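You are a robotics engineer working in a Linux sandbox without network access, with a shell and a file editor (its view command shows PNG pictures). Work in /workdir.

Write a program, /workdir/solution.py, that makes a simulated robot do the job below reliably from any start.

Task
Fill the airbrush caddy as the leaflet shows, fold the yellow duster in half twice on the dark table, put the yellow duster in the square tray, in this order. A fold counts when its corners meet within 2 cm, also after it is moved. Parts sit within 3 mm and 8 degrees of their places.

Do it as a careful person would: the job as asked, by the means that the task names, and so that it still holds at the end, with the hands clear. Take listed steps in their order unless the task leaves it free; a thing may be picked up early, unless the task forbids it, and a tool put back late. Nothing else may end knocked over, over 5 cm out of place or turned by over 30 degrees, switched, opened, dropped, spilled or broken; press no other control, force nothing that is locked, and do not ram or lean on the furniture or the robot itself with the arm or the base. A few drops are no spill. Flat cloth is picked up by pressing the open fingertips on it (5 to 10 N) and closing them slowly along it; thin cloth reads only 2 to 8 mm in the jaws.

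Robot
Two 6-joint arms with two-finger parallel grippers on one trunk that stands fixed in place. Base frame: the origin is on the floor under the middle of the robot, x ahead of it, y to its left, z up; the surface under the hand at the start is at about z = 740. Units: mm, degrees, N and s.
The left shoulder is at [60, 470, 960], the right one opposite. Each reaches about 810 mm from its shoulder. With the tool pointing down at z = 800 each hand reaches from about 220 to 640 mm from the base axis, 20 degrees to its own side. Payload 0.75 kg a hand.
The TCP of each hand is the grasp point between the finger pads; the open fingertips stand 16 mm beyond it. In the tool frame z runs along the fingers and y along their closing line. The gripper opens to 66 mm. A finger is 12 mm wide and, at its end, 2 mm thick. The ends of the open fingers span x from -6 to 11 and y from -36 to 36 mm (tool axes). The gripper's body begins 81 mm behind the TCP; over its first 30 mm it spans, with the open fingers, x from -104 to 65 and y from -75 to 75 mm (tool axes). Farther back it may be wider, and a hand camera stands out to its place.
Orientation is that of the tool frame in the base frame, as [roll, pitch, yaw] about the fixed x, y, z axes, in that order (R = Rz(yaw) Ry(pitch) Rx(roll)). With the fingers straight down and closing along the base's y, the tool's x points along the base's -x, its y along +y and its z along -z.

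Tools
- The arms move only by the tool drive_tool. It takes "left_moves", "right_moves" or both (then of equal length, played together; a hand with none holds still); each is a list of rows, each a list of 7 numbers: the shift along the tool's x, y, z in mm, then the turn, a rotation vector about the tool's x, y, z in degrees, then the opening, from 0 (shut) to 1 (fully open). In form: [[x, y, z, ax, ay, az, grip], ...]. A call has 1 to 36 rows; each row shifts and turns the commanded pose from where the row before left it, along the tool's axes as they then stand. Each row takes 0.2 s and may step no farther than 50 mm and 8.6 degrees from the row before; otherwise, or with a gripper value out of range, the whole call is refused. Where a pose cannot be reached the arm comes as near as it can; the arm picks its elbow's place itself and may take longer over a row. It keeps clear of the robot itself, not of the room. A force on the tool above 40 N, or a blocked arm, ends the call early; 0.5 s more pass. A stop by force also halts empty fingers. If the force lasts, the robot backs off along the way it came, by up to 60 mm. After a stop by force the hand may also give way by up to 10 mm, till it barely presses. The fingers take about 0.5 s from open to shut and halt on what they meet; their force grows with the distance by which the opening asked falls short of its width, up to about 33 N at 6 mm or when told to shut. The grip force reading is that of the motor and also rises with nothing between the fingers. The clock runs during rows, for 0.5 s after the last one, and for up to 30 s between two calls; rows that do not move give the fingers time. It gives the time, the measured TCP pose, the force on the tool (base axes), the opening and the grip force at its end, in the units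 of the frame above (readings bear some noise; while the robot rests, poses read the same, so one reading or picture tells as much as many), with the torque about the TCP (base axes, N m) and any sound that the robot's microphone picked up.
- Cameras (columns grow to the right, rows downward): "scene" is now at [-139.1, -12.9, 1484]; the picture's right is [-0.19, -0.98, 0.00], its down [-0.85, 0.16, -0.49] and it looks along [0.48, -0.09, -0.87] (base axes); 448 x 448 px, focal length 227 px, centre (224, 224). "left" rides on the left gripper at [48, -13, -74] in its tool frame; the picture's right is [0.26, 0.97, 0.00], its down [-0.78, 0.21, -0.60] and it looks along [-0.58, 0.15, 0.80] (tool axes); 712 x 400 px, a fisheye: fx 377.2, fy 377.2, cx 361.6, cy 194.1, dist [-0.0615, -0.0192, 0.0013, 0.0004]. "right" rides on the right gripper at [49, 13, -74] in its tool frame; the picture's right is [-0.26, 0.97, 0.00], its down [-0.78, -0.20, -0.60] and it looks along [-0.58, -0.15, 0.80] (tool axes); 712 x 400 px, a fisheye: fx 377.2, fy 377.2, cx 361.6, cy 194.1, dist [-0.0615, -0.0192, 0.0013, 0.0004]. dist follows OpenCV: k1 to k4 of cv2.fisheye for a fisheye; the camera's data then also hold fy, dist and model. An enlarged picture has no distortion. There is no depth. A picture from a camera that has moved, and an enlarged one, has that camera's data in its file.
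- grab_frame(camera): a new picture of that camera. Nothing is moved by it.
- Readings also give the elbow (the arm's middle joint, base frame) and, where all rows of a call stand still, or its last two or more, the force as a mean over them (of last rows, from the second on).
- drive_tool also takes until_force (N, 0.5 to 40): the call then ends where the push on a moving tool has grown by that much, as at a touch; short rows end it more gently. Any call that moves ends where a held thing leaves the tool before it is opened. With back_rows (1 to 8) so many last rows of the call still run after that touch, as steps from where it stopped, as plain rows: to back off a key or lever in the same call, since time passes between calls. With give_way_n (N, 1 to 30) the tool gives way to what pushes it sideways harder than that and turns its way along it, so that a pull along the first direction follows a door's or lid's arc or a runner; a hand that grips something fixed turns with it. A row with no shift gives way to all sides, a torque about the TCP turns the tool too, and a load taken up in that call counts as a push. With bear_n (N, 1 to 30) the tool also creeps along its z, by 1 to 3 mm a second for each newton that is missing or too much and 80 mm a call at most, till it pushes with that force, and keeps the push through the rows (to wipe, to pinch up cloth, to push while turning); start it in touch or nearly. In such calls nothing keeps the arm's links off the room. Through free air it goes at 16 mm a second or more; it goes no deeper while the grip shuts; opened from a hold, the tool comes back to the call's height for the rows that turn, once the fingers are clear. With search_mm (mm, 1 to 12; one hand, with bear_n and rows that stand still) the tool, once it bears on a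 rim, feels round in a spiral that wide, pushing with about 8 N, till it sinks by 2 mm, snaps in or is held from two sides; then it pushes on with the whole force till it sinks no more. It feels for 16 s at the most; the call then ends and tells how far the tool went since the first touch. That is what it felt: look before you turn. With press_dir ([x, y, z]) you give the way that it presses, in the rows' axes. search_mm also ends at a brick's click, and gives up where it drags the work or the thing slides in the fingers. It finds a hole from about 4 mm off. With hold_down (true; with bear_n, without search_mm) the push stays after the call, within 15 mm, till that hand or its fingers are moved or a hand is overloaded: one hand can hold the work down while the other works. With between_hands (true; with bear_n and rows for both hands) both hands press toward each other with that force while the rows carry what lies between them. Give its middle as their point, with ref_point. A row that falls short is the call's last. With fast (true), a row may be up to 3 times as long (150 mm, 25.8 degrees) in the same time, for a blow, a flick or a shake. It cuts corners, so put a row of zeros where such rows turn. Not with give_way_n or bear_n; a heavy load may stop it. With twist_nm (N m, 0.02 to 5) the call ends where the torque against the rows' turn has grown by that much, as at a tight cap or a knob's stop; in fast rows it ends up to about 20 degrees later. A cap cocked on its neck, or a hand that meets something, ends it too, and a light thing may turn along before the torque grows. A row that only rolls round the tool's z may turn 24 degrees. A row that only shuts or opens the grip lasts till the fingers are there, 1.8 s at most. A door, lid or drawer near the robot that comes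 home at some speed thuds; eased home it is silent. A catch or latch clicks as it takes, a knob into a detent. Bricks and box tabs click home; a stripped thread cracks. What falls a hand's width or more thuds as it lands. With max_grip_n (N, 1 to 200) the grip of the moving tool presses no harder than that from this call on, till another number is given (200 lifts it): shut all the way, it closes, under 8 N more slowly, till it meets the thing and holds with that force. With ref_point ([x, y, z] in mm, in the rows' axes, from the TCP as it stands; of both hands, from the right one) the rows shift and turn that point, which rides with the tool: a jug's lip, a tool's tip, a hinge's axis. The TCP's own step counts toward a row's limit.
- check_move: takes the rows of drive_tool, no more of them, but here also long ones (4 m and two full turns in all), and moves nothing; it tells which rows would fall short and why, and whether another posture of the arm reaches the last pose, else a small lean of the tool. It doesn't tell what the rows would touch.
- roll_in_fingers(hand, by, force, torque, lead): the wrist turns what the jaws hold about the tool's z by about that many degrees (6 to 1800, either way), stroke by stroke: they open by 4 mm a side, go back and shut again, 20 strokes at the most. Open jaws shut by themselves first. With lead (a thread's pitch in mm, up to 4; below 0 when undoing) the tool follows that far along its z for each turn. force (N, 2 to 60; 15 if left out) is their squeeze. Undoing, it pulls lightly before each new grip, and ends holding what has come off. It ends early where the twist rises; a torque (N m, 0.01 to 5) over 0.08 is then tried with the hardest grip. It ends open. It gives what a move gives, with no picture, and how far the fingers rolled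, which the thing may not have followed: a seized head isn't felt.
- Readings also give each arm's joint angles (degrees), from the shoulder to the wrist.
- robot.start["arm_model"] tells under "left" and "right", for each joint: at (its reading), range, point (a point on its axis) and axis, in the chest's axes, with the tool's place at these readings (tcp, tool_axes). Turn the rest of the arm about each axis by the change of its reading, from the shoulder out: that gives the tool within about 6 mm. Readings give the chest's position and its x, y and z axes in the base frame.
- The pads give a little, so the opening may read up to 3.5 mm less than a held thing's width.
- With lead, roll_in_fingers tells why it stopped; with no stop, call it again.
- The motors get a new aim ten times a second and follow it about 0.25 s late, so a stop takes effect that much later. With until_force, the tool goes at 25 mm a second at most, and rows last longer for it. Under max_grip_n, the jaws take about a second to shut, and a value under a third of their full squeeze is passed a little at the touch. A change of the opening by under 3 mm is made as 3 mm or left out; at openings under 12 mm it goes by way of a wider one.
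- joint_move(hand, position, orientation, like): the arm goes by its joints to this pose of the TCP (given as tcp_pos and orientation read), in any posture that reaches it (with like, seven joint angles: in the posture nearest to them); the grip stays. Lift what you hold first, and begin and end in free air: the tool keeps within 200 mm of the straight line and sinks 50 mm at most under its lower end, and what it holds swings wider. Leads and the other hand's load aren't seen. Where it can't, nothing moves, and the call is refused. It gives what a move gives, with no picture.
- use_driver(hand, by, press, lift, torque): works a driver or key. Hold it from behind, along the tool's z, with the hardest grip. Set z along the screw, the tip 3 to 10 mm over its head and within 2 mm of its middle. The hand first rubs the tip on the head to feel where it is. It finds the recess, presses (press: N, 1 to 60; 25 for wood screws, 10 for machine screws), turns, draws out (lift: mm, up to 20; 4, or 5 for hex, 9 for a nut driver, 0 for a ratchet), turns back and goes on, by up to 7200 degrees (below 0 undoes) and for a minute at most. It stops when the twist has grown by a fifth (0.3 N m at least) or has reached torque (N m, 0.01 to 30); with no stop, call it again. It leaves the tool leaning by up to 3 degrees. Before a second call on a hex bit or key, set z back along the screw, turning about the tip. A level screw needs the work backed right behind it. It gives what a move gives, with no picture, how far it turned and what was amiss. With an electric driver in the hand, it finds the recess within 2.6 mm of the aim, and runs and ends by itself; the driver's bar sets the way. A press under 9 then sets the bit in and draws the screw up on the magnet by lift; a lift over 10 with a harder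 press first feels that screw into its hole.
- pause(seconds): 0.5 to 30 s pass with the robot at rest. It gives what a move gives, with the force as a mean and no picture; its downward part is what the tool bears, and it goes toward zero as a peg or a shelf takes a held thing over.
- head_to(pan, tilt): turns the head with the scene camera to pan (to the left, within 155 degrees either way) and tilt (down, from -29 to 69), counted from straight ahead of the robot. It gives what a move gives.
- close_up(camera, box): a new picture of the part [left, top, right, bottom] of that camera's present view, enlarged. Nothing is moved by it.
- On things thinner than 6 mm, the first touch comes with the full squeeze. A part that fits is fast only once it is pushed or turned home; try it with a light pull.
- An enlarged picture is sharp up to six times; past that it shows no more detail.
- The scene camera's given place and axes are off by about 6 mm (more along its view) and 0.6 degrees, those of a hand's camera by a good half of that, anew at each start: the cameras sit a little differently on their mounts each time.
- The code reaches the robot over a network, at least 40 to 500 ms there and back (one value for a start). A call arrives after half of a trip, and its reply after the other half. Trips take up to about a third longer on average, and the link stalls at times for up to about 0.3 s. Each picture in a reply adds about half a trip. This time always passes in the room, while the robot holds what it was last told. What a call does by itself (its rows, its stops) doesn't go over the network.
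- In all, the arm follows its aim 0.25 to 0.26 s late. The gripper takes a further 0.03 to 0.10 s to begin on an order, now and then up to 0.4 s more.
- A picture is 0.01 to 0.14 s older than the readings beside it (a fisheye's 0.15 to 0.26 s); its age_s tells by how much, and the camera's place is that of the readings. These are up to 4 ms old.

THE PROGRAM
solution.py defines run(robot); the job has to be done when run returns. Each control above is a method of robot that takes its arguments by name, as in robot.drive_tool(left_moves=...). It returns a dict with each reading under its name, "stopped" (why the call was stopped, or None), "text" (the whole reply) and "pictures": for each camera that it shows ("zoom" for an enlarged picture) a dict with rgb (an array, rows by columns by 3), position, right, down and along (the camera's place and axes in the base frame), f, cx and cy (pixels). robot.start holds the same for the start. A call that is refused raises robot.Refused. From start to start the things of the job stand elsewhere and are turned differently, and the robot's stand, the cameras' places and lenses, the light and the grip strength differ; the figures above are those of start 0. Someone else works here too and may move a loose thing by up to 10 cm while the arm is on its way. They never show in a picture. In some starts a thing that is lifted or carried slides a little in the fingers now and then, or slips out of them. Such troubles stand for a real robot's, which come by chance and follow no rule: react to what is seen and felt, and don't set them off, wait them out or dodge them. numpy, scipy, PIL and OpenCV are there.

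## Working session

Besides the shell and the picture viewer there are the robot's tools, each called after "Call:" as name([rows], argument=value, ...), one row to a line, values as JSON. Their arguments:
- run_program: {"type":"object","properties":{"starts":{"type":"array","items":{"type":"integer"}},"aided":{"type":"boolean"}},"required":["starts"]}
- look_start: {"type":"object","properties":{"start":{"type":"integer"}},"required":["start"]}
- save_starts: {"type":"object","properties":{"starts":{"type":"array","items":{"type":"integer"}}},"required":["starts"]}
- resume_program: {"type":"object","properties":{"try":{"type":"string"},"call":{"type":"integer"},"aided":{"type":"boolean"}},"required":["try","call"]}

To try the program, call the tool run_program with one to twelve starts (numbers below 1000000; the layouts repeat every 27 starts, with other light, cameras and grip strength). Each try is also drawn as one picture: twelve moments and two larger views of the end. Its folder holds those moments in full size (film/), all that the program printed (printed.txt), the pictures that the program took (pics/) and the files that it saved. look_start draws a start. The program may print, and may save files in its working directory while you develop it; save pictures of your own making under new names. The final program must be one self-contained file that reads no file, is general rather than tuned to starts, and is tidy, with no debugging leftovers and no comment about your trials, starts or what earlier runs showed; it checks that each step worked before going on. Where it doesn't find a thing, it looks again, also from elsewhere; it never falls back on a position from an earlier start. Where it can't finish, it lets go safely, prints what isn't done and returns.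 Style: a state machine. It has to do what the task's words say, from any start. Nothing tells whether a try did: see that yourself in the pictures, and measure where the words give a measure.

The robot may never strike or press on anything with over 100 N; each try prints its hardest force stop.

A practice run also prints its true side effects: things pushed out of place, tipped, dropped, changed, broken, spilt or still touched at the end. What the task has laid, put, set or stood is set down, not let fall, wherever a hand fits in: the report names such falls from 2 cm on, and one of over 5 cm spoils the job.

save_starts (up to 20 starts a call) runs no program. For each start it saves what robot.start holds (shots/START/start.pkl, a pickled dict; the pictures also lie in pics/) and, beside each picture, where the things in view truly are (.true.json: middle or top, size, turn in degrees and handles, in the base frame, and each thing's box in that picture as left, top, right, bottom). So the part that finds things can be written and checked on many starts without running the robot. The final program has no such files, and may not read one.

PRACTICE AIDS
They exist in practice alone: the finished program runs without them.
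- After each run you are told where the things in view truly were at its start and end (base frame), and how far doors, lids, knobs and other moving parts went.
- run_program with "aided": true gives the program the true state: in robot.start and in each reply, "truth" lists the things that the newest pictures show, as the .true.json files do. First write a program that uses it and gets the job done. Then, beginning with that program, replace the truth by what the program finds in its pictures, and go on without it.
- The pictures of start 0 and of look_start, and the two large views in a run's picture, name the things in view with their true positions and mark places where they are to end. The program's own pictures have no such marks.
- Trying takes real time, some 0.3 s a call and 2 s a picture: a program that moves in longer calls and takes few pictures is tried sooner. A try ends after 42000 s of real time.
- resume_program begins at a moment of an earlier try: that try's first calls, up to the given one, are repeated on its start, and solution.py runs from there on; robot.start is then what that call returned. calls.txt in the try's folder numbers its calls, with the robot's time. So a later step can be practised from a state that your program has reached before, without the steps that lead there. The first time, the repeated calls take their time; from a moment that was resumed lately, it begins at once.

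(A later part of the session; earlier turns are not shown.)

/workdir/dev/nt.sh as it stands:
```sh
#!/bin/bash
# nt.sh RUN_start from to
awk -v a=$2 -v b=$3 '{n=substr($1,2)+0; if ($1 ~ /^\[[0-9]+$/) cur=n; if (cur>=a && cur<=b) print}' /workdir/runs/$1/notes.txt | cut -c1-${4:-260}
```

```bash
cd /workdir; cat src/50_plan.py
```

```text
# ---------------------------------------------------------------- planning

class World:
    """What is known of the table and the things on it."""

    def __init__(self, caddy):
        self.parts, self.duster, self.tray = {}, None, None
        self.disproved = []     # names and places of matches that a closer look did not bear out
        self.set_caddy(caddy)

    def set_caddy(self, caddy):
        self.caddy = Thing('caddy', CADDY, caddy, spread(0.15, 0.08))
        self.board = Thing('board', BOARD, caddy @ BOARD_FROM_CADDY)
        self.table = Thing('table', Block((-2000, -2000, 0), (2000, 2000, TABLE_Z)), np.eye(4))
        self.table_edge, self.board_edge = caddy[0, 3] - 297, caddy[1, 3] - 151
        # The hands stay off the wall behind the caddy, the leaflet stand beside it and the robot's own base.
        self.walls = [Thing('wall', Block((175, -2000, -10), (900, 2000, 900)), caddy),
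                      Thing('leaflet', Block((0, -640, -20), (200, -155, 305)), caddy @ pose(turn(Y * 22), (14, 0, -10))),
                      Thing('robot', Block((-500, -2000, 0), (176, 2000, 890)), np.eye(4))]

    @property
    def floors(self):
        """What things may stand on."""
        return [self.table, self.board, self.caddy] + ([self.tray] if self.tray else [])

    def place(self, name):
        """The pose of a part when it is in the caddy."""
        if name == 'airbrush':
            return self.caddy.T @ Caddy.GROOVE
        return self.caddy.T @ pose(position=(*KIT[name][2], Caddy.FLOOR))

    def error(self, part):
        """Distance and angle of a part from its place."""
        placed = part.at(self.place(part.name))
        return norm(part.middle - placed.middle), apart(part, placed)

    def fits(self, part):
        off, turned = self.error(part)
        return off < 2.7 and turned < 6

    def reachable(self, points):
        """Whether points are over the open table tops."""
        x, y, _ = np.moveaxis(carry(inverse(self.caddy.T), points), -1, 0)
        return (x > -300) & (x < np.where(y > -165, 170, 25))

    def others(self, name=None):
        return [part for part in self.parts.values() if part.name != name]

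    def clearance(self, poses, cloud, skip=None, off_walls=0):
        """Least distance of a cloud in the tool frame from everything, for each pose.
        The fingertips may come three times as near to what things stand on."""
        points = (cloud @ np.swapaxes(poses[:, :3, :3], 1, 2) + poses[:, None, :3, 3]).reshape(-1, 3)
        gap = np.full(len(points), 40.0)
        low = np.flatnonzero(points[:, 2] < TABLE_Z + 130)
        for thing in self.floors:
            gap[low] = np.minimum(gap[low], thing.distance(points[low]))
        gap *= np.tile(np.where(abs(cloud[:, 2] - Fingers.TIP + 4) < 7, 3, 1), len(poses))
        for thing in self.others(skip):
            near = low[((points[low] - thing.middle) ** 2).sum(1) < (thing.shape.reach + 30) ** 2]
            gap[near] = np.minimum(gap[near], thing.distance(points[near]))
        for thing in self.walls:
            gap[thing.distance(points) < off_walls] = -1
        return gap.reshape(len(poses), -1).min(1)

    def has_room(self, part):
        """Whether a part would lie flat at its pose, with room round it."""
        points = carry(part.T, part.shape.surface(8)[0])
        on_board = self.board.distance(points * (1, 1, 0) + Z * (BOARD_Z - 5)) < 0
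        return on_board.all() == on_board.any() and all(other.distance(points).min() > 14 for other in self.others(part.name) + [self.caddy])

    def free_spots(self, skip):
        """Roomy places on the board, or failing that on the duster, to put a part down for a new grip."""
        grid = np.stack(np.meshgrid(np.arange(-140, 0, 20), np.arange(-120, 121, 20), 0), -1).reshape(-1, 3)
        spots = [(point, 0) for point in carry(self.board.T, grid)]
        if self.duster is not None:
            middle = self.duster.middle
            spots += [(middle + (x, y, 0), 3) for x in range(-90, 91, 30) for y in range(-90, 91, 30)]
        points = np.array([point for point, _ in spots])
        room = np.min([thing.distance(points + 15 * Z) for thing in self.others(skip) + [self.caddy]], 0)
        chosen = []
        for index in np.argsort([extra * 30 - min(gap, 70) for gap, (_, extra) in zip(room, spots)]):
            if room[index] > 32 and all(norm(points[index] - other) > 75 for other, _ in chosen):
                chosen.append(spots[index])
        return chosen


PLAY = 8.0      # how much wider than a part the fingers open
PAD = np.array([3.5, 0, Fingers.TIP - 3.7])     # the point of the pads that a part's axis runs through
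HAND_CAMERA = np.array([48.0, 0, -74])
OVER_GROOVE = 3.7       # the fingertips are on the caddy before the airbrush is at the bottom of its groove


def hand_cloud(arm, opening):
    return np.vstack([Fingers(opening).points(), hand_points(arm.side)])


def load_cloud(arm, opening=0):
    """Points on a hand and on what it holds."""
    cloud = hand_cloud(arm, max(arm.opening, opening))
    return cloud if arm.held is None else np.vstack([cloud, carry(arm.held.T, arm.held.shape.surface(9)[0])])


class Holds:
    """The ways to hold a part, or only a given one: tool poses in its frame, widths and costs."""

    def __init__(self, shape, only=None):
        self.spins = np.array([pose(turn(Z * spin)) for spin in range(0, 1 if shape is AIRBRUSH else 360, 10)])
        if only:
            self.T, self.width, self.cost = only[0][None], np.array([only[1]]), np.zeros(1)
            return
        if shape is AIRBRUSH:
            leans, rolls = range(40, 141, 10), range(0, 360, 10)
            grips = [(BARREL_AXIS, 6.3, height, extra) for height, extra in ((-11, 0), (2, 0.3), (-28, 1.5), (36, 2))]
            grips.append((shifted(VALVE_AXIS, -Z * 1.6), 5.5, 20, 2.5))      # to roll it over from its other side
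            options = [(grip, roll, side * lean) for grip in grips[:4] for roll in rolls for lean in leans for side in (1, -1)]
            options += [(grips[4], roll, lean) for roll in (-90, 90) for lean in range(-180, 180, 4)]
        else:
            shoulder = shape.z[shape.r > shape.radius - 0.3].max()
            grips = [(np.eye(4), shape.radius, shoulder - below, extra) for below, extra in ((8, 0), (4, 0.5), (14, 0.3))]
            if shape.height > shoulder + 15:
                grips.append((np.eye(4), 8.2, shoulder + 10, 3))
            leans = (0, 8, 16, 24, 32, 38, 43, 47, 51, 55, 60, 67, 78, 90)
            options = [(grip, 0, lean) for grip in grips for lean in sorted({*leans, *np.negative(leans)})]
        T = np.array([axis @ pose(pointing(roll, lean), Z * height) @ pose(position=-PAD)
                      for (axis, _, height, _), roll, lean in options])
        width, cost = np.array([(2 * grip[1], grip[3]) for grip, _, _ in options]).T
        clouds = {w: np.vstack([Fingers(w + PLAY).points(), hand_points(1), hand_points(-1)]) for w in set(width)}
        free = np.array([shape.distance(carry(tool, clouds[w])).min() > 2 for tool, w in zip(T, width)])
        if shape is not AIRBRUSH and shape.height < 35:
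            # Seen from straight above, a short part does not show how it leans.
            sight = unit(T[:, :3, :3] @ HAND_CAMERA + T[:, :3, 3] - shape.middle)
            cost = cost + 2.5 * np.clip((sight[:, 2] - np.cos(20 * RAD)) / 0.04, 0, 1)
        self.T, self.width, self.cost = T[free], width[free], cost[free]


def posture_cost(arm, poses):
    """How awkward tool poses are for the arm; infinite where it can't take them."""
    q = arm.calibration.joints(poses)
    margin = arm.margin(q)
    cost = (np.maximum(1 - margin / (20, 6, 10, 40, 14, 14), 0) ** 2).sum(-1) * 3
    cost += (q[..., 3] / 110) ** 2 + (q[..., 5] / 170) ** 2 + (np.maximum(48 - q[..., 2], 0) / 16) ** 2
    return np.where(margin.min(-1) > 0, cost, np.inf)


def best_tools(world, arm, part, holds, wanted, needs_view):
    """For each wanted hold of a part at its pose: the least cost and the tool pose that has it."""
    poses = part.T @ holds.spins[:, None] @ holds.T[None]
    lean = np.arccos(np.clip(-poses[..., 2, 2], -1, 1)) / RAD
    camera_dip = -np.arcsin(np.clip(poses[..., 2, 0], -1, 1)) / RAD
    askew = np.arcsin(np.clip(abs(poses[..., 2, 1]), 0, 1)) / RAD
    cost = (lean / 40) ** 2 + (askew / 8) ** 2 + needs_view * np.minimum(np.maximum(camera_dip - 12, 0) / 8, 3) ** 2
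    cost[(lean > 72) | (askew > 40) | ~wanted] = np.inf
    open_ = np.isfinite(cost)
    cost[open_] += posture_cost(arm, poses[open_]) + 0.3 * posture_cost(arm, shifted(poses[open_], Z * 85))
    for width in set(holds.width):
        open_ = np.isfinite(cost) & (holds.width == width)
        if open_.any():
            gap = world.clearance(poses[open_], hand_cloud(arm, width + PLAY), part.name, 10)
            cost[open_] += np.where(gap > 2.5, np.maximum(10 - gap, 0) ** 2 / 8, np.inf)
    best, columns = cost.argmin(0), np.arange(len(holds.T))
    return cost[best, columns], poses[best, columns]


class Move:
    """One arm takes a part with one hold from where it is to a goal."""

    def __init__(self, cost, arm, part, width, pick, goal, place, final):
        self.cost, self.arm, self.part, self.width = cost, arm, part, width
        self.pick, self.goal, self.place, self.final = pick, goal, place, final


class Planner:
    """Chooses the next move for a part: into its place, or to a spot from where that is easier."""
    DETOUR = 7.0

    def __init__(self, world, arms):
        self.world, self.arms, self.holds = world, arms, {}
        self.random = np.random.default_rng(0)

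    def rests(self, part, spot, as_it_lies=False):
        """Poses in which a part may rest at a spot, each with the poses to let go at and their costs."""
        if as_it_lies:
            attitudes = [turn(Z * heading) @ part.T[:3, :3] for heading in range(0, 360, 30)]
            rests = [pose(rotation, spot - rotation @ part.shape.middle) for rotation in attitudes]
            sunk = spot[2] - carry(rests[0], part.shape.surface(3)[0])[:, 2].min()
            rests = [shifted(T, Z * sunk) for T in rests]
            return [(T, [(T, 0)]) for T in rests if self.world.has_room(part.at(T))]
        if part.shape is AIRBRUSH:
            flat = [pose(turn(Z * heading), spot + Z * BARREL.radius) for heading in range(30, 390, 30)]
            return [(T, [(self.rolled(T, roll), roll / 25) for roll in (0, 25, 50, 68)]) for T in flat if self.world.has_room(part.at(T))]
        return [(pose(position=spot), [(pose(position=spot), 0)])]

    @staticmethod
    def rolled(T, roll):
        """The airbrush with its valve raised; let go so, it rolls back by itself."""
        trigger = 16 * np.sin(roll * RAD) + 4 * np.cos(roll * RAD)
        return shifted(T, Z * max(trigger - BARREL.radius, 0)) @ pose(turn(X * roll))

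    def goal(self, part):
        return shifted(self.world.place(part.name), Z * OVER_GROOVE * (part.shape is AIRBRUSH))

    def next_move(self, part, failures):
        world, goal = self.world, self.goal(part)
        if part.name not in self.holds:
            self.holds[part.name] = Holds(part.shape)
        holds = self.holds[part.name]
        every = np.ones(len(holds.T), bool)
        hold_cost = holds.cost + self.random.uniform(0, 1.5 * failures, len(holds.T))
        picks = {arm: best_tools(world, arm, part, holds, every, True) for arm in self.arms}
        places = {arm: best_tools(world, arm, part.at(goal), holds, every, True) for arm in self.arms}

        def cheapest(arm, target, placing, extra, final):
            total = picks[arm][0] + placing[0] + hold_cost + extra + (arm is not self.arms[0])
            k = total.argmin()
            return Move(total[k], arm, part, holds.width[k], picks[arm][1][k], target, placing[1][k], final)

        def onward(arm, rest):
            """What the move after this one costs: into the caddy, or a roll of the airbrush onto its other side."""
            placing = places[arm][0]
            if part.shape is AIRBRUSH and rest[2, 2] < 0:
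                over = self.rolled(pose(turn(Z * bearing(rest[:3, 0])), rest[:3, 3]), 68)
                placing = best_tools(world, arm, part.at(over), holds, every, False)[0] + self.DETOUR
            return (best_tools(world, arm, part.at(rest), holds, np.isfinite(placing), True)[0] + placing + holds.cost).min()

        best = min((cheapest(arm, goal, places[arm], 0, True) for arm in self.arms), key=lambda move: move.cost)
        floor = self.DETOUR + min(cost.min() for cost, _ in picks.values()) + min(cost.min() for cost, _ in places.values())
        lying = part.T[2, 2] < (-0.9 if part.shape is AIRBRUSH else 0.3)
        for as_it_lies, (spot, spot_cost) in itertools.product((False, True)[:1 + lying], world.free_spots(part.name)):
            for rest, releases in self.rests(part, spot, as_it_lies):
                if floor + spot_cost + 1.5 + 12 * as_it_lies > best.cost:
                    continue
                ahead = self.DETOUR + spot_cost + min(onward(arm, rest) for arm in self.arms)
                for arm, (release, extra) in itertools.product(self.arms, releases):
                    placing = best_tools(world, arm, part.at(release), holds, picks[arm][0] + ahead + extra < best.cost, False)
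                    best = min(best, cheapest(arm, release, placing, ahead + extra, False), key=lambda move: move.cost)
        if not np.isfinite(best.cost):
            raise Trouble(f'no way to take the {part.name}')
        return best

    def rid(self, arm, may_place):
        """A move that puts what the arm already holds into its place, or else down at a free spot."""
        held, tool = arm.held, arm.T
        hold = Holds(held.shape, (inverse(held.T), arm.opening + 1))
        options = [(self.goal(held), 0, True)] * may_place
        for as_it_lies, (spot, spot_cost) in itertools.product((False, True), self.world.free_spots(held.name)):
            options += [(release, self.DETOUR + spot_cost + extra + 15 * as_it_lies, False)
                        for _, releases in self.rests(held.at(tool @ held.T), spot, as_it_lies) for release, extra in releases]
        best = Move(np.inf, *[None] * 7)
        for goal, extra, final in options:
            if extra < best.cost:
                (cost,), (place,) = best_tools(self.world, arm, held.at(goal), hold, np.ones(1, bool), final)
                best = min(best, Move(cost + extra, arm, held, hold.width[0], None, goal, place, final), key=lambda move: move.cost)
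        if not np.isfinite(best.cost):
            raise Trouble(f'no place to put the {held.name} down')
        return best


def raised(T, height):
    return shifted(T, Z * np.maximum(height - T[..., 2, 3], 0)[..., None])


def travel_route(world, arm, goal, opening, margin=12):
    """Up, across and down to a pose, as low as there is room for the hand and its load."""
    start, calibration, cloud = arm.T, arm.calibration, load_cloud(arm, opening)
    heights = np.arange(min(start[2, 3], goal[2, 3]), 1150, 15)
    for height, pull in sorted(itertools.product(heights, (0, 60, 130)), key=lambda way: way[0] + 0.7 * way[1]):
        a, b = raised(start, height), raised(goal, height)
        qa, qb = calibration.joints(a), calibration.joints(b)
        if min(arm.margin(qa).min(), arm.margin(qb).min()) < -1.4:
            continue
        count = max(row_count(a, b, 0.9), int(abs(qb - qa).max() / 5.5) + 2, pull // 10)

        def across(share):
            poses = raised(calibration.tool(qa + (qb - qa) * share[:, None]), height)
            homeward = unit((arm.chain.shoulder - poses[:, :3, 3]) * (1, 1, 0))
            return shifted(poses, homeward * pull * np.sin(np.pi * share)[:, None])

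        fine = across(np.linspace(0, 1, 3 * count))
        if arm.margin(calibration.joints(fine)).min() > -1.4 and world.clearance(fine, cloud).min() > margin:
            up = straight(start, a, 0.45) if a[2, 3] > start[2, 3] + 0.5 else fine[:0]
            down = straight(b, goal) if b[2, 3] > goal[2, 3] + 0.5 else fine[:0]
            return arm.route(np.concatenate([up, across(eased(count)), down])), len(up)
    raise Trouble('no free way for the hand')


def travel(world, arm, goal, opening=None, margin=12):
    """Go to a pose over everything; the fingers take their new opening on the way across."""
    now = arm.grip * arm.WIDEST
    opening = now if opening is None else opening
    route, rising = travel_route(world, arm, goal, opening, margin)
    if not arm.aim_known:
        if rising:
            arm.follow(route[:rising], free=False)
        arm.jump(route[rising - 1] if rising else arm.q)
        route, rising = route[rising:], 0
    arm.follow(route, np.where(np.arange(len(route)) < rising, now, opening))


def clear_above(world, arm, T, cloud, skip=None, least=25):
    """The lowest pose straight above T where a cloud has room."""
    poses = shifted(np.tile(T, (14, 1, 1)), np.outer(least + 8 * np.arange(14), Z))
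    return poses[np.argmax(np.r_[world.clearance(poses, cloud, skip)[:-1] > 14, True])]


def viewpoint(world, arm, target, distance, heading, lean=0, room=50):
    """A tool pose from which the hand camera sees a target, as near to the wished one as the arm allows."""
    options = np.array(list(itertools.product(range(-180, 180, 15), range(-50, 51, 10), (1, 1.25, 1.6, 2.1))))
    poses = np.tile(np.eye(4), (len(options), 1, 1))
    poses[:, :3, :3] = hinge(Z, options[:, 0]) @ hinge(-Y, options[:, 1]) @ pointing(0)
    sight = unit((-0.36, 0.12 * arm.side, 0.93)) * distance * options[:, 2:] + arm.calibration.mount[:3, 3]
    poses[:, :3, 3] = target - (poses[:, :3, :3] @ sight[..., None])[..., 0]
    cost = (posture_cost(arm, poses) + (wrap(options[:, 0] - heading) / 30) ** 2 + ((options[:, 1] - lean) / 20) ** 2
            + 6 * (options[:, 2] - 1))
    cost[poses[:, 2, 3] < TABLE_Z + 95 + room] = np.inf
    order = np.argsort(cost)[:min(300, np.isfinite(cost).sum())]
    if len(order):
        order = order[world.clearance(poses[order], hand_cloud(arm, arm.WIDEST)) > min(room, 35)]
    if not len(order):
        raise Trouble('no pose to look from')
    return poses[order[0]]
```

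```bash
cd /workdir/dev; ./nt.sh 043_start1710 170 208 200; cat ov.py; python ov.py 300 043_start1710:198_ 043_start1710:200_151 043_start1710:202_153 043_start1710:204_155 043_start1710:206_ 043_start1710:208_ 043_start1710:214_159 043_start1710:216_161 043_start1710:221_ 043_start1710:223_164 043_start1710:227_168 043_start1710:229_ 043_start1710:232_ 043_start1710:238_172 043_start1710:240_180 043_start1710:251_
```

```text
[170 396s]   line -1.31 -0.83 5.4 [ 0.5   0.25  0.72  0.01 -0.14 -0.02]
[171 397s]   line -0.63 1.13 2.69 [ 0.39  0.58  0.66 -0.06 -0.07 -0.22]
[172 399s] over hole 0 -0.76 -0.03 2.51 0.67
[173 401s] entered 6.2 [-0.55  0.79 -6.2 ] [0.1 0.5 2. ]
[174 402s] bottom -0.09 [-0.76  0.98  0.09] [10.6 -5.9  0. ]
[177 406s]   search nozzle pot [ 0.4  -0.74  0.38 -0.01  0.9   0.11] 0.78 116
[177 406s]   merit 1.07 [0.72 0.88 0.26] [ 4.97 -0.04 -0.03]
[177 406s] STATE recheck
[177 406s] RESULT nozzle pot [0.92 0.9 ] True
[177 406s] STATE fill
[179 409s]   search brass hose coupler [-5.88  0.61  0.81  0.77 -0.42  1.81] 0.79 104
[179 409s]   search brass hose coupler [-2.    3.19 -0.43  7.9  -1.59 -1.68] 0.54 104
[179 409s]   search brass hose coupler [-0.25 -1.76 -1.55  5.13 -0.34  2.01] 0.83 95
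[179 409s]   search brass hose coupler [ 0.31 -0.4   0.05  0.7  -0.03 -2.19] 0.56 106
[179 409s]   search brass hose coupler [-3.69 -2.05  0.   -2.01  1.74  2.22] 0.56 106
[179 409s]   search brass hose coupler [-0.31  0.08  0.29  0.7  -2.47 -0.31] 0.57 84
[179 409s]   search brass hose coupler [ -2.95   3.14  -0.69 -10.98  11.42  22.16] 0.6 83
[179 409s]   search brass hose coupler [ 0.53 -0.43  0.43 -3.22  0.86 -0.24] 0.57 83
[179 409s]   search brass hose coupler [-0.39  0.06 -0.09  0.67  0.19  0.32] 0.54 104
[179 409s]   search brass hose coupler [-0.17 -0.55 -0.26 -1.57 -1.58 -1.22] 0.59 106
[179 409s]   search brass hose coupler [-0.01 -0.25 -0.91  0.47  1.67  0.34] 0.52 106
[179 409s]   search brass hose coupler [-0.07  0.5   0.74 -0.3   1.1   0.7 ] 0.56 106
[179 409s]   search brass hose coupler [-0.21 -0.01  0.47 -1.58  1.56 -0.12] 0.56 106
[179 409s]   search brass hose coupler [-0.19  0.15  1.02  2.26 -0.6   0.87] 0.6 82
[179 409s]   search brass hose coupler [-0.69  0.15 -0.27 -0.23 -0.1  -0.17] 0.53 81
[179 409s]   search brass hose coupler [-11.94  -0.3   -0.52  -4.7   -4.13  12.65] 0.6 83
[179 409s]   search brass hose coupler [ -7.04   4.75  -0.14   2.42   6.54 -12.8 ] 0.59 84
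[179 409s]   search brass hose coupler [-0.89 -1.09  0.51  3.64  0.85  0.65] 0.66 104
[179 409s]   examined brass hose coupler 0.93 0.71 [504.98  73.93 755.76  -0.3    0.19   0.93] [500.49  77.03 755.04  -0.01  -0.01   1.  ]
[179 409s] PLAN brass hose coupler left True 1.36 14.0 [ 0.19 -0.12 -0.97] [596.19 263.76 759.  ] [42.92 54.62 58.15 -6.03 54.78  8.7 ] [18.56 58.6  45.95  4.85 74.86 95.11]
[181 415s]   search brass hose coupler [ 2.32  0.05 -0.83 -0.16 -3.85  0.96] 0.67 94
[181 415s]   merit 0.9 [0.74 0.28 0.05] [ 4.77 -0.04 -0.03]
[183 416s]   search brass hose coupler [-0.03  1.26 -0.21  1.12 -0.21  0.5 ] 0.6 100
[183 416s]   merit 0.59 [0.49 0.23 0.08] [ 4.72 -0.04 -0.03]
[185 420s] at grasp 1.5 [ 0.78 -0.26  0.03]
[186 422s] closed 13.0 14.0 21.5
[188 430s]   search caddy [ 0.94 -0.87  0.55 -0.18  0.35 -0.05] 0.72 312
[188 430s]   search brass hose coupler [-0.18 -0.34  0.67 -0.14  0.73 -0.01] 0.59 78
[188 430s] in hand [ 0.45  0.12 -0.62 -0.69  0.26 -0.09] 0.59 13.0
[190 432s]   search caddy [-0.55 -0.09 -1.72  0.04 -0.18  0.  ] 0.69 346
[190 432s]   search brass hose coupler [-0.03 -0.28  0.13 -0.69 -0.07  0.  ] 0.62 79
[190 432s] in hand [ 0.3  -0.02 -0.09  0.18  0.67  0.02] 0.62 13.0
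[190 432s]   line 0.33 -0.59 5.56 [-0.31  0.92 -0.53 -0.01  0.79  0.26]
[191 434s]   line -0.26 0.68 4.1 [ 0.41  0.98  0.15 -0.06  0.1  -0.15]
[192 435s]   line -0.2 -0.3 4.05 [-0.22  1.   -0.05 -0.05  0.43 -0.12]
[192 435s] over hole 0 -0.2 -0.03 4.05 0.36
[193 437s] entered 10.52 [ -0.63   0.27 -10.52] [-3.4  2.5  4.7]
[194 439s] bottom 6.96 [-4.5  -2.39 -6.96] [ 4.7  0.6 12. ]
[195 440s] bottom 3.61 [-4.4  -1.81 -3.61] [-5.3  4.  13.3]
[198 445s]   search brass hose coupler [ 2.36 -3.36  1.98  1.99  1.14 -0.09] 0.6 77
[198 445s]   merit 0.53 [0.48 0.35 0.28] [ 5.32 -0.04 -0.03]
[198 445s] STATE recheck
[198 445s] RESULT brass hose coupler [4.5  2.32] True
[200 450s]   search caddy [-0.11  0.36 -0.22  0.   -0.2  -0.05] 0.93 746
[200 450s]   search brass hose coupler [-0.29  0.49  0.82  2.22 -0.62 -0.02] 0.62 77
[200 450s]   seated brass hose coupler 0.22 [0.92 2.3 ]
[202 455s]   search caddy [ 1.05  1.18  0.12  0.13 -0.11  0.04] 0.93 874
[202 455s]   search brass hose coupler [-0.38  1.05 -1.5  -2.27 -2.78  0.  ] 0.69 75
[202 455s]   seated brass hose coupler 0.48 [2.49 3.57]
[204 462s]   search caddy [-0.07 -1.47 -0.26 -0.09 -0.13 -0.1 ] 0.91 977
[204 462s]   search brass hose coupler [-2.07 -0.9  -0.96  2.3   0.54 -0.02] 0.62 75
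[204 462s]   seated brass hose coupler 0.24 [2.6  2.35]
[204 462s] STATE fill
[204 462s] PLAN brass hose coupler left True 0.42 14.0 [ 0.07 -0.07 -0.99] [596.19 263.76 759.  ] [ 21.39  56.16  50.15  -0.73  68.72 -30.94] [ 20.57  53.69  55.56   1.12  64.1  -32.52]
[206 469s]   search brass hose coupler [-3.71  2.03 -3.27 -2.72  0.41 -0.05] 0.69 75
[206 469s]   merit 0.61 [0.42 0.5  0.24] [ 4.97 -0.04 -0.03]
[208 471s]   search brass hose coupler [-1.15  1.02 -1.18 -0.98 -0.74  0.07] 0.71 75
[208 471s]   merit 0.46 [0.29 0.45 0.21] [ 4.92 -0.04 -0.03]
import sys,glob,cv2,numpy as np
# usage: ov.py size run:pattern ...
size=int(sys.argv[1]); ims=[]
for a in sys.argv[2:]:
    r,pats=a.split(':')
    for p in pats.split(','):
        for f in sorted(glob.glob(f'/workdir/runs/{r}/ov/*{p}*.jpg')): ims.append(cv2.resize(cv2.imread(f),(size,size),interpolation=cv2.INTER_AREA))
cols=min(len(ims),2000//size); ims+=[ims[0]*0]*(-len(ims)%cols)
cv2.imwrite('/workdir/dev/a.png',np.vstack([np.hstack(ims[i:i+cols]) for i in range(0,len(ims),cols)]))
```

View /workdir/dev/a.png

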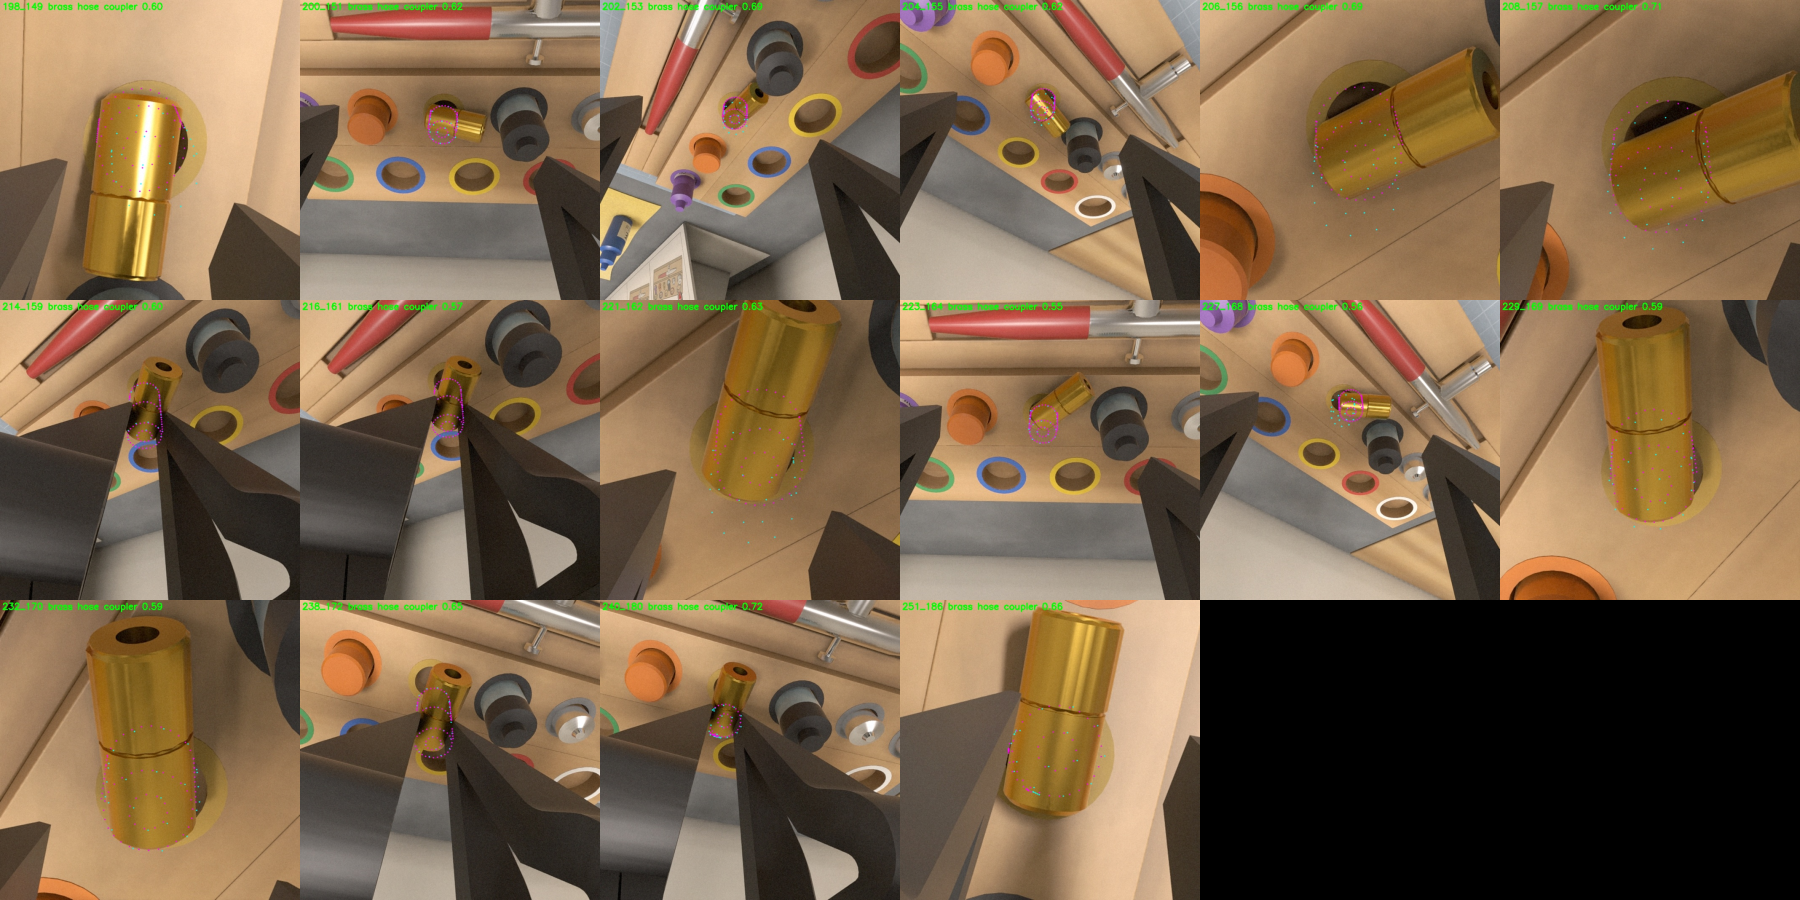

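```bash
cd /workdir/dev; grep -n "brass" ../runs/043_start1710/notes.txt | head -12 | cut -c1-200; python ov.py 300 043_start1710:179_124,179_125,179_126,179_127,179_128,179_129,179_130,179_141,181_,183_,188_146,190_148; cat ../src/20_shapes.py
```

```text
6:[9 5s]   found brass hose coupler [505.9   76.87 755.79] [-0.42 -0.05  0.91] 1.08 [0.81 0.52 0.02] rival 0.49
268:[179 409s]   search brass hose coupler [-5.88  0.61  0.81  0.77 -0.42  1.81] 0.79 104
269:[179 409s]   search brass hose coupler [-2.    3.19 -0.43  7.9  -1.59 -1.68] 0.54 104
270:[179 409s]   search brass hose coupler [-0.25 -1.76 -1.55  5.13 -0.34  2.01] 0.83 95
271:[179 409s]   search brass hose coupler [ 0.31 -0.4   0.05  0.7  -0.03 -2.19] 0.56 106
272:[179 409s]   search brass hose coupler [-3.69 -2.05  0.   -2.01  1.74  2.22] 0.56 106
273:[179 409s]   search brass hose coupler [-0.31  0.08  0.29  0.7  -2.47 -0.31] 0.57 84
274:[179 409s]   search brass hose coupler [ -2.95   3.14  -0.69 -10.98  11.42  22.16] 0.6 83
275:[179 409s]   search brass hose coupler [ 0.53 -0.43  0.43 -3.22  0.86 -0.24] 0.57 83
276:[179 409s]   search brass hose coupler [-0.39  0.06 -0.09  0.67  0.19  0.32] 0.54 104
277:[179 409s]   search brass hose coupler [-0.17 -0.55 -0.26 -1.57 -1.58 -1.22] 0.59 106
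278:[179 409s]   search brass hose coupler [-0.01 -0.25 -0.91  0.47  1.67  0.34] 0.52 106


# ------------------------------------------------------------------ shapes
# A shape gives its signed distance, the edges and the coloured surface that
# an eye may see, and a sphere (middle, reach) that holds it.

TABLE_Z = 740.0
BOARD_Z = 750.0


def ring_points(radius, height, step, least=8):
    a = np.linspace(0, 2 * np.pi, max(least, int(2 * np.pi * radius / step)), endpoint=False)
    out = np.c_[np.cos(a), np.sin(a), 0 * a]
    return out * radius + Z * height, np.cross(Z, out)


def line_points(a, b, step):
    a, b = np.array(a, float), np.array(b, float)
    count = max(1, int(round(norm(b - a) / step)))
    along = (np.arange(count)[:, None] + 0.5) / count
    return a + along * (b - a), np.tile(unit(b - a), (count, 1))


def joined(pieces):
    return tuple(np.concatenate(column) for column in zip(*pieces))


def box_distance(points, low, high):
    out = np.maximum(np.array(low) - points, points - np.array(high))
    return norm(np.maximum(out, 0)) + np.minimum(out.max(-1), 0)


class Round:
    """A body of revolution about z. Each profile row holds a radius, a height
    and the material from there to the next row."""

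    def __init__(self, profile, faint=()):
        self.r = np.array([row[0] for row in profile], float)
        self.z = np.array([row[1] for row in profile], float)
        self.materials = [row[2] for row in profile[:-1]]
        self.rims = [i for i in range(len(profile)) if self.r[i] > 0 and i not in faint]
        self.radius, self.height = self.r.max(), self.z.max()
        self.middle = Z * (self.z.min() + self.height) / 2
        self.reach = np.hypot(self.radius, np.ptp(self.z) / 2)

    def distance(self, points):
        z = points[..., 2]
        side = np.hypot(points[..., 0], points[..., 1]) - np.interp(z, self.z[1:-1], self.r[1:-1])
        end = np.maximum(self.z[0] - z, z - self.height)
        return np.hypot(np.maximum(side, 0), np.maximum(end, 0)) + np.minimum(np.maximum(side, end), 0)

    def edges(self, eye, step):
        pieces = [ring_points(self.r[i], self.z[i], step) for i in self.rims]
        for r0, z0, r1, z1 in zip(self.r, self.z, self.r[1:], self.z[1:]):
            if z1 - z0 < 2.5:
                continue
            cosine = (r0 + (eye[2] - z0) * (r1 - r0) / (z1 - z0)) / max(np.hypot(*eye[:2]), 1e-6)
            if abs(cosine) < 1:
                for side in (1, -1):
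                    out = towards(bearing(eye) + side * np.arccos(cosine) / RAD)
                    pieces.append(line_points(out * r0 + Z * z0, out * r1 + Z * z1, step))
        return joined(pieces)

    def surface(self, step, eye=None):
        points, materials = [], []
        for r0, z0, r1, z1, material in zip(self.r, self.z, self.r[1:], self.z[1:], self.materials):
            for r, _, z in line_points((r0, 0, z0), (r1, 0, z1), step)[0]:
                ring = ring_points(r, z, step, least=3)[0]
                if eye is not None:
                    normal = unit(unit(ring * (1, 1, 0)) * (z1 - z0) - Z * (r1 - r0))
                    ring = ring[(normal * unit(eye - ring)).sum(1) > 0.35]
                points.append(ring)
                materials += [material] * len(ring)
        return np.concatenate(points), np.array(materials)


class Compound:
    """Several shapes, each at its own pose."""

    def __init__(self, members, middle, reach):
        self.members = [(shape, T, inverse(T)) for shape, T in members]
        self.middle, self.reach = np.array(middle, float), reach

    def distance(self, points):
        return np.min([shape.distance(carry(back, points)) for shape, _, back in self.members], 0)

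    def edges(self, eye, step):
        pieces = []
        for shape, T, back in self.members:
            points, tangents = shape.edges(carry(back, eye), step)
            pieces.append((carry(T, points), tangents @ T[:3, :3].T))
        return joined(pieces)

    def surface(self, step, eye=None):
        pieces = []
        for shape, T, back in self.members:
            points, materials = shape.surface(step, None if eye is None else carry(back, eye))
            pieces.append((carry(T, points), materials))
        return joined(pieces)


class Block:
    """A box whose edges are those of its top."""

    def __init__(self, low, high):
        self.low, self.high = np.array(low, float), np.array(high, float)
        self.middle, self.reach = (self.low + self.high) / 2, norm(self.high - self.low) / 2

    def distance(self, points):
        return box_distance(points, self.low, self.high)

    def edges(self, eye, step):
        (x0, y0, _), (x1, y1, z) = self.low, self.high
        corners = [(x0, y0, z), (x1, y0, z), (x1, y1, z), (x0, y1, z), (x0, y0, z)]
        return joined([line_points(a, b, 2 * step) for a, b in zip(corners, corners[1:])])


def standing(radius, foot, *rows, faint=()):
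    """A round part with a chamfered foot, given from the chamfer upwards."""
    return Round([(0, 0, foot), (radius - 1.1, 0, foot), (radius, 1.1, foot), *rows, (0, rows[-1][1], None)],
                 faint=(1, *(3 + i for i in faint)))


def bottle(colour, radius=12, shoulder=41):
    return standing(radius, colour, (radius, 7, colour + ' label'), (radius, 28, colour), (radius, shoulder, colour),
                    (8.2, shoulder + 3, colour), (8.2, shoulder + 13, colour), (4, shoulder + 15, colour),
                    (3, shoulder + 21, colour), faint=(0, 1))


def cup(radius, height):
    return standing(radius, 'mirror', (radius, height - 4.5, 'steel'), (2.9, height - 2.8, 'mirror'),
                    (1.7, height, 'steel'))


# The airbrush lies along its x axis, nose first; its air valve points along y.
BARREL = Round([(0, -75, 'red'), (3, -75, 'red'), (6.3, -35, 'red'), (6.3, -5, 'chrome'),
                (6, 45, 'chrome'), (2, 75, 'chrome'), (0, 75, None)], faint=(2, 4))
VALVE = Round([(0, 3, 'chrome'), (5.5, 3, 'chrome'), (5.5, 24, 'chrome'), (4.4, 24, 'chrome'),
               (4.4, 32, 'chrome'), (0, 32, None)], faint=(1, 3))
TRIGGER = Round([(0, -16, 'chrome'), (4, -16, 'chrome'), (4, -14, 'chrome'), (1.3, -14, 'chrome'),
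                 (1.3, -5, 'chrome'), (0, -5, None)], faint=(3, 4))
BARREL_AXIS, VALVE_AXIS = pose(turn(Y * 90)), pose(turn(-X * 90), X * 18)
AIRBRUSH = Compound([(BARREL, BARREL_AXIS), (VALVE, VALVE_AXIS), (TRIGGER, VALVE_AXIS)], (0, 0, 0), 76)
AIRBRUSH.radius = BARREL.radius

# The round parts in the leaflet's order: shape, ring colour, and the place and
# radius of the hole on the caddy (x away from its front, y to the left).
KIT = {
    'moisture trap': (standing(10.5, 'teal', (10.5, 26, 'black'), (10.5, 38, 'black'), (5, 38, 'black'),
                               (5, 45, 'black'), faint=(2,)),
                      'black', (4, 15.2), 10.9),
    'small colour cup': (cup(8.5, 27), 'steel', (4, 55.2), 8.95),
    'large colour cup': (cup(13, 30), 'steel', (4, 98.2), 13.45),
    'needle oil bottle': (standing(8.45, 'purple', (8.45, 4, 'purple label'), (8.45, 16, 'purple'),
                                   (8.45, 23, 'purple'), (8.2, 33.5, 'purple'), (4, 36, 'purple'),
                                   (3, 42, 'purple'), faint=(0, 1, 2)),
                          'purple', (4, -101.8), 8.9),
    'nozzle pot': (standing(9.5, 'orange', (9.5, 18, 'orange'), (9.5, 27, 'orange'), (8.6, 28, 'orange')),
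                   'orange', (4, -61.8), 9.9),
    'brass hose coupler': (standing(7, 'brass', (7, 16.8, 'brass'), (7, 29, 'brass'), (6.5, 30, 'brass'),
                                    (2.8, 30, 'bore'), faint=(1,)),
                           'brass', (4, -23.8), 7.45),
    'cleaner bottle': (bottle('white', 15, 47), 'white', (49.8, 94.2), 15.55),
    'green paint bottle': (bottle('green'), 'green', (49.8, -97.8), 12.3),
    'blue paint bottle': (bottle('blue'), 'blue', (49.8, -50.8), 12.3),
    'yellow paint bottle': (bottle('yellow'), 'yellow', (49.8, -3.8), 12.3),
    'red paint bottle': (bottle('red'), 'red', (49.8, 43.2), 12.3),
}


def shape_of(name):
    return KIT[name][0] if name in KIT else AIRBRUSH


def key_colour(name):
    return KIT[name][1] if name in KIT else 'red'


class Caddy:
    """The caddy, with its origin under its middle at the height of the board."""
    TOP, SHELF, FLOOR, RING_WIDTH = 21.0, 13.0, 9.0, 3.5
    GROOVE = pose(turn(Z * 90), (-36.9, 0.2, FLOOR + BARREL.radius))
    SHELF_EDGE = [(-16.2, 120), (-72.2, 120), (-72.2, 25.9), (-44.3, 25.9), (-44.3, 76.7), (-29.5, 76.7),
                  (-29.5, -76.7), (-44.3, -76.7), (-44.3, 10.7), (-72.2, 10.7), (-72.2, -120), (-16.2, -120)]
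    middle, reach = Z * 10, 141

    def __init__(self):
        self.rack = Block((-16.2, -120, 0), (73.8, 120, self.TOP))
        self.shelf = Block((-72.2, -120, 0), (-16.2, 120, self.SHELF))

    def distance(self, points):
        return np.minimum(self.rack.distance(points), self.shelf.distance(points))

    def edges(self, eye, step):
        pieces = [self.rack.edges(eye, step)]
        for a, b in zip(self.SHELF_EDGE, self.SHELF_EDGE[1:]):
            pieces.append(line_points((*a, self.SHELF), (*b, self.SHELF), 2 * step))
        for _, _, (x, y), radius in KIT.values():
            for r in (radius, radius + self.RING_WIDTH):
                points, tangents = ring_points(r, self.TOP, step)
                pieces.append((points + (x, y, 0), tangents))
        return joined(pieces)


class Tray:
    """The square tray, with its origin under its middle."""
    HALF, RIM, FLOOR = 100.0, 22.0, 4.0
    middle, reach = Z * 11, 142

    def __init__(self):
        self.outside = Block((-self.HALF, -self.HALF, 0), (self.HALF, self.HALF, self.RIM))
        self.hollow = Block((4 - self.HALF, 4 - self.HALF, self.FLOOR), (self.HALF - 4, self.HALF - 4, 500))

    def distance(self, points):
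        return np.maximum(self.outside.distance(points), -self.hollow.distance(points))

    def edges(self, eye, step):
        return self.outside.edges(eye, step)


CADDY, TRAY = Caddy(), Tray()
BOARD = Block((-170, -150, -10), (170, 150, 0))
BOARD_FROM_CADDY = pose(position=(-91, 0, 0))


class Fingers:
    """Both fingers at one opening, in the tool frame."""
    TIP = 16.0
    DEPTHS = np.array([0, 58, 64, 76, 85, 97.0])
    BACK = np.array([-1, -21.5, -27, -31, -22, -22.0])
    FRONT = np.array([8.5, 20.7, 29, 32, 22, 22.0])
    middle, reach = -Z * 33, 85

    def __init__(self, opening):
        self.half = opening / 2 + 0.5

    def section(self, depth):
        """Spans in x and in |y| at a depth behind the fingertips."""
        return (np.interp(depth, self.DEPTHS, self.BACK), np.interp(depth, self.DEPTHS, self.FRONT),
                self.half + 0.09 * depth, self.half + np.minimum(2.9 + 0.41 * depth, 27))

    def distance(self, points):
        x, y, depth = points[..., 0], abs(points[..., 1]), self.TIP - points[..., 2]
        back, front, inner, outer = self.section(np.clip(depth, 0, None))
        return np.max([back - x, x - front, inner - y, y - outer, -depth], 0)

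    def points(self):
        out = []
        for depth in (0, 5, 10, 16, 23, 30, 38, 46, 55, 64, 76, 88):
            back, front, inner, outer = self.section(depth)
            for x in np.linspace(back, front, 2 + depth // 20):
                out += [(x, side * y, self.TIP - depth) for side in (1, -1) for y in (inner, outer)]
        return np.array(out)


class Fingertips:
    """The outline of the fingers' ends as the hand camera sees it."""
    middle, reach = Z * Fingers.TIP, 0

    def __init__(self, opening):
        self.fingers = Fingers(opening)

    def edges(self, eye, step):
        (back, front, inner, outer), far = self.fingers.section(0), self.fingers.section(32)
        tip = Fingers.TIP
        return joined([line_points(np.multiply(a, (1, side, 1)), np.multiply(b, (1, side, 1)), 1) for side in (1, -1)
                       for a, b in (((back, inner, tip), (far[0], far[2], tip - 32)),
                                    ((front, outer, tip), (far[1], far[3], tip - 32)),
                                    ((back + 0.5, inner, tip), (front - 0.5, inner, tip)))])


def hand_points(side):
    """Points on the rail, the hand camera, the mount opposite it and the wrist."""
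    rail = [(x, y, -81) for x in (-22, -7, 7, 22) for y in np.linspace(-76, 76, 11)]
    plate = [(x, y, -107) for x in (-36, 36) for y in np.linspace(-76, 76, 11)]
    camera = [(x, y - 15 * side, z) for x, z in ((42, -83), (48, -74), (57, -70), (63, -78), (68, -87))
              for y in (-10, 0, 10)]
    mount = [(x, y, z) for x, z in ((-37, -86), (-60, -112), (-74, -106), (-87, -100), (-100, -94), (-114, -118))
             for y in (-21, -7, 7, 21)]
    wrist = [(x, y, z) for x in (-30, 30) for y in (-30, 0, 30) for z in (-135, -170, -205)]
    return np.array(rail + plate + camera + mount + wrist, float)


class Thing:
    """A shape at a pose, with the covariance of that pose."""

    def __init__(self, name, shape, T, doubt=spread(1.5, 2)):
        self.name, self.shape, self.T, self.doubt = name, shape, T, doubt
        self.plain = True       # whether it is beyond doubt what it is and which way up
        self.merit = 1.0        # how well it explained the view that it was found in

    def at(self, T):
        return Thing(self.name, self.shape, T, self.doubt)

    @property
    def middle(self):
        return carry(self.T, self.shape.middle)

    def distance(self, points):
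        return self.shape.distance(carry(inverse(self.T), points))
```

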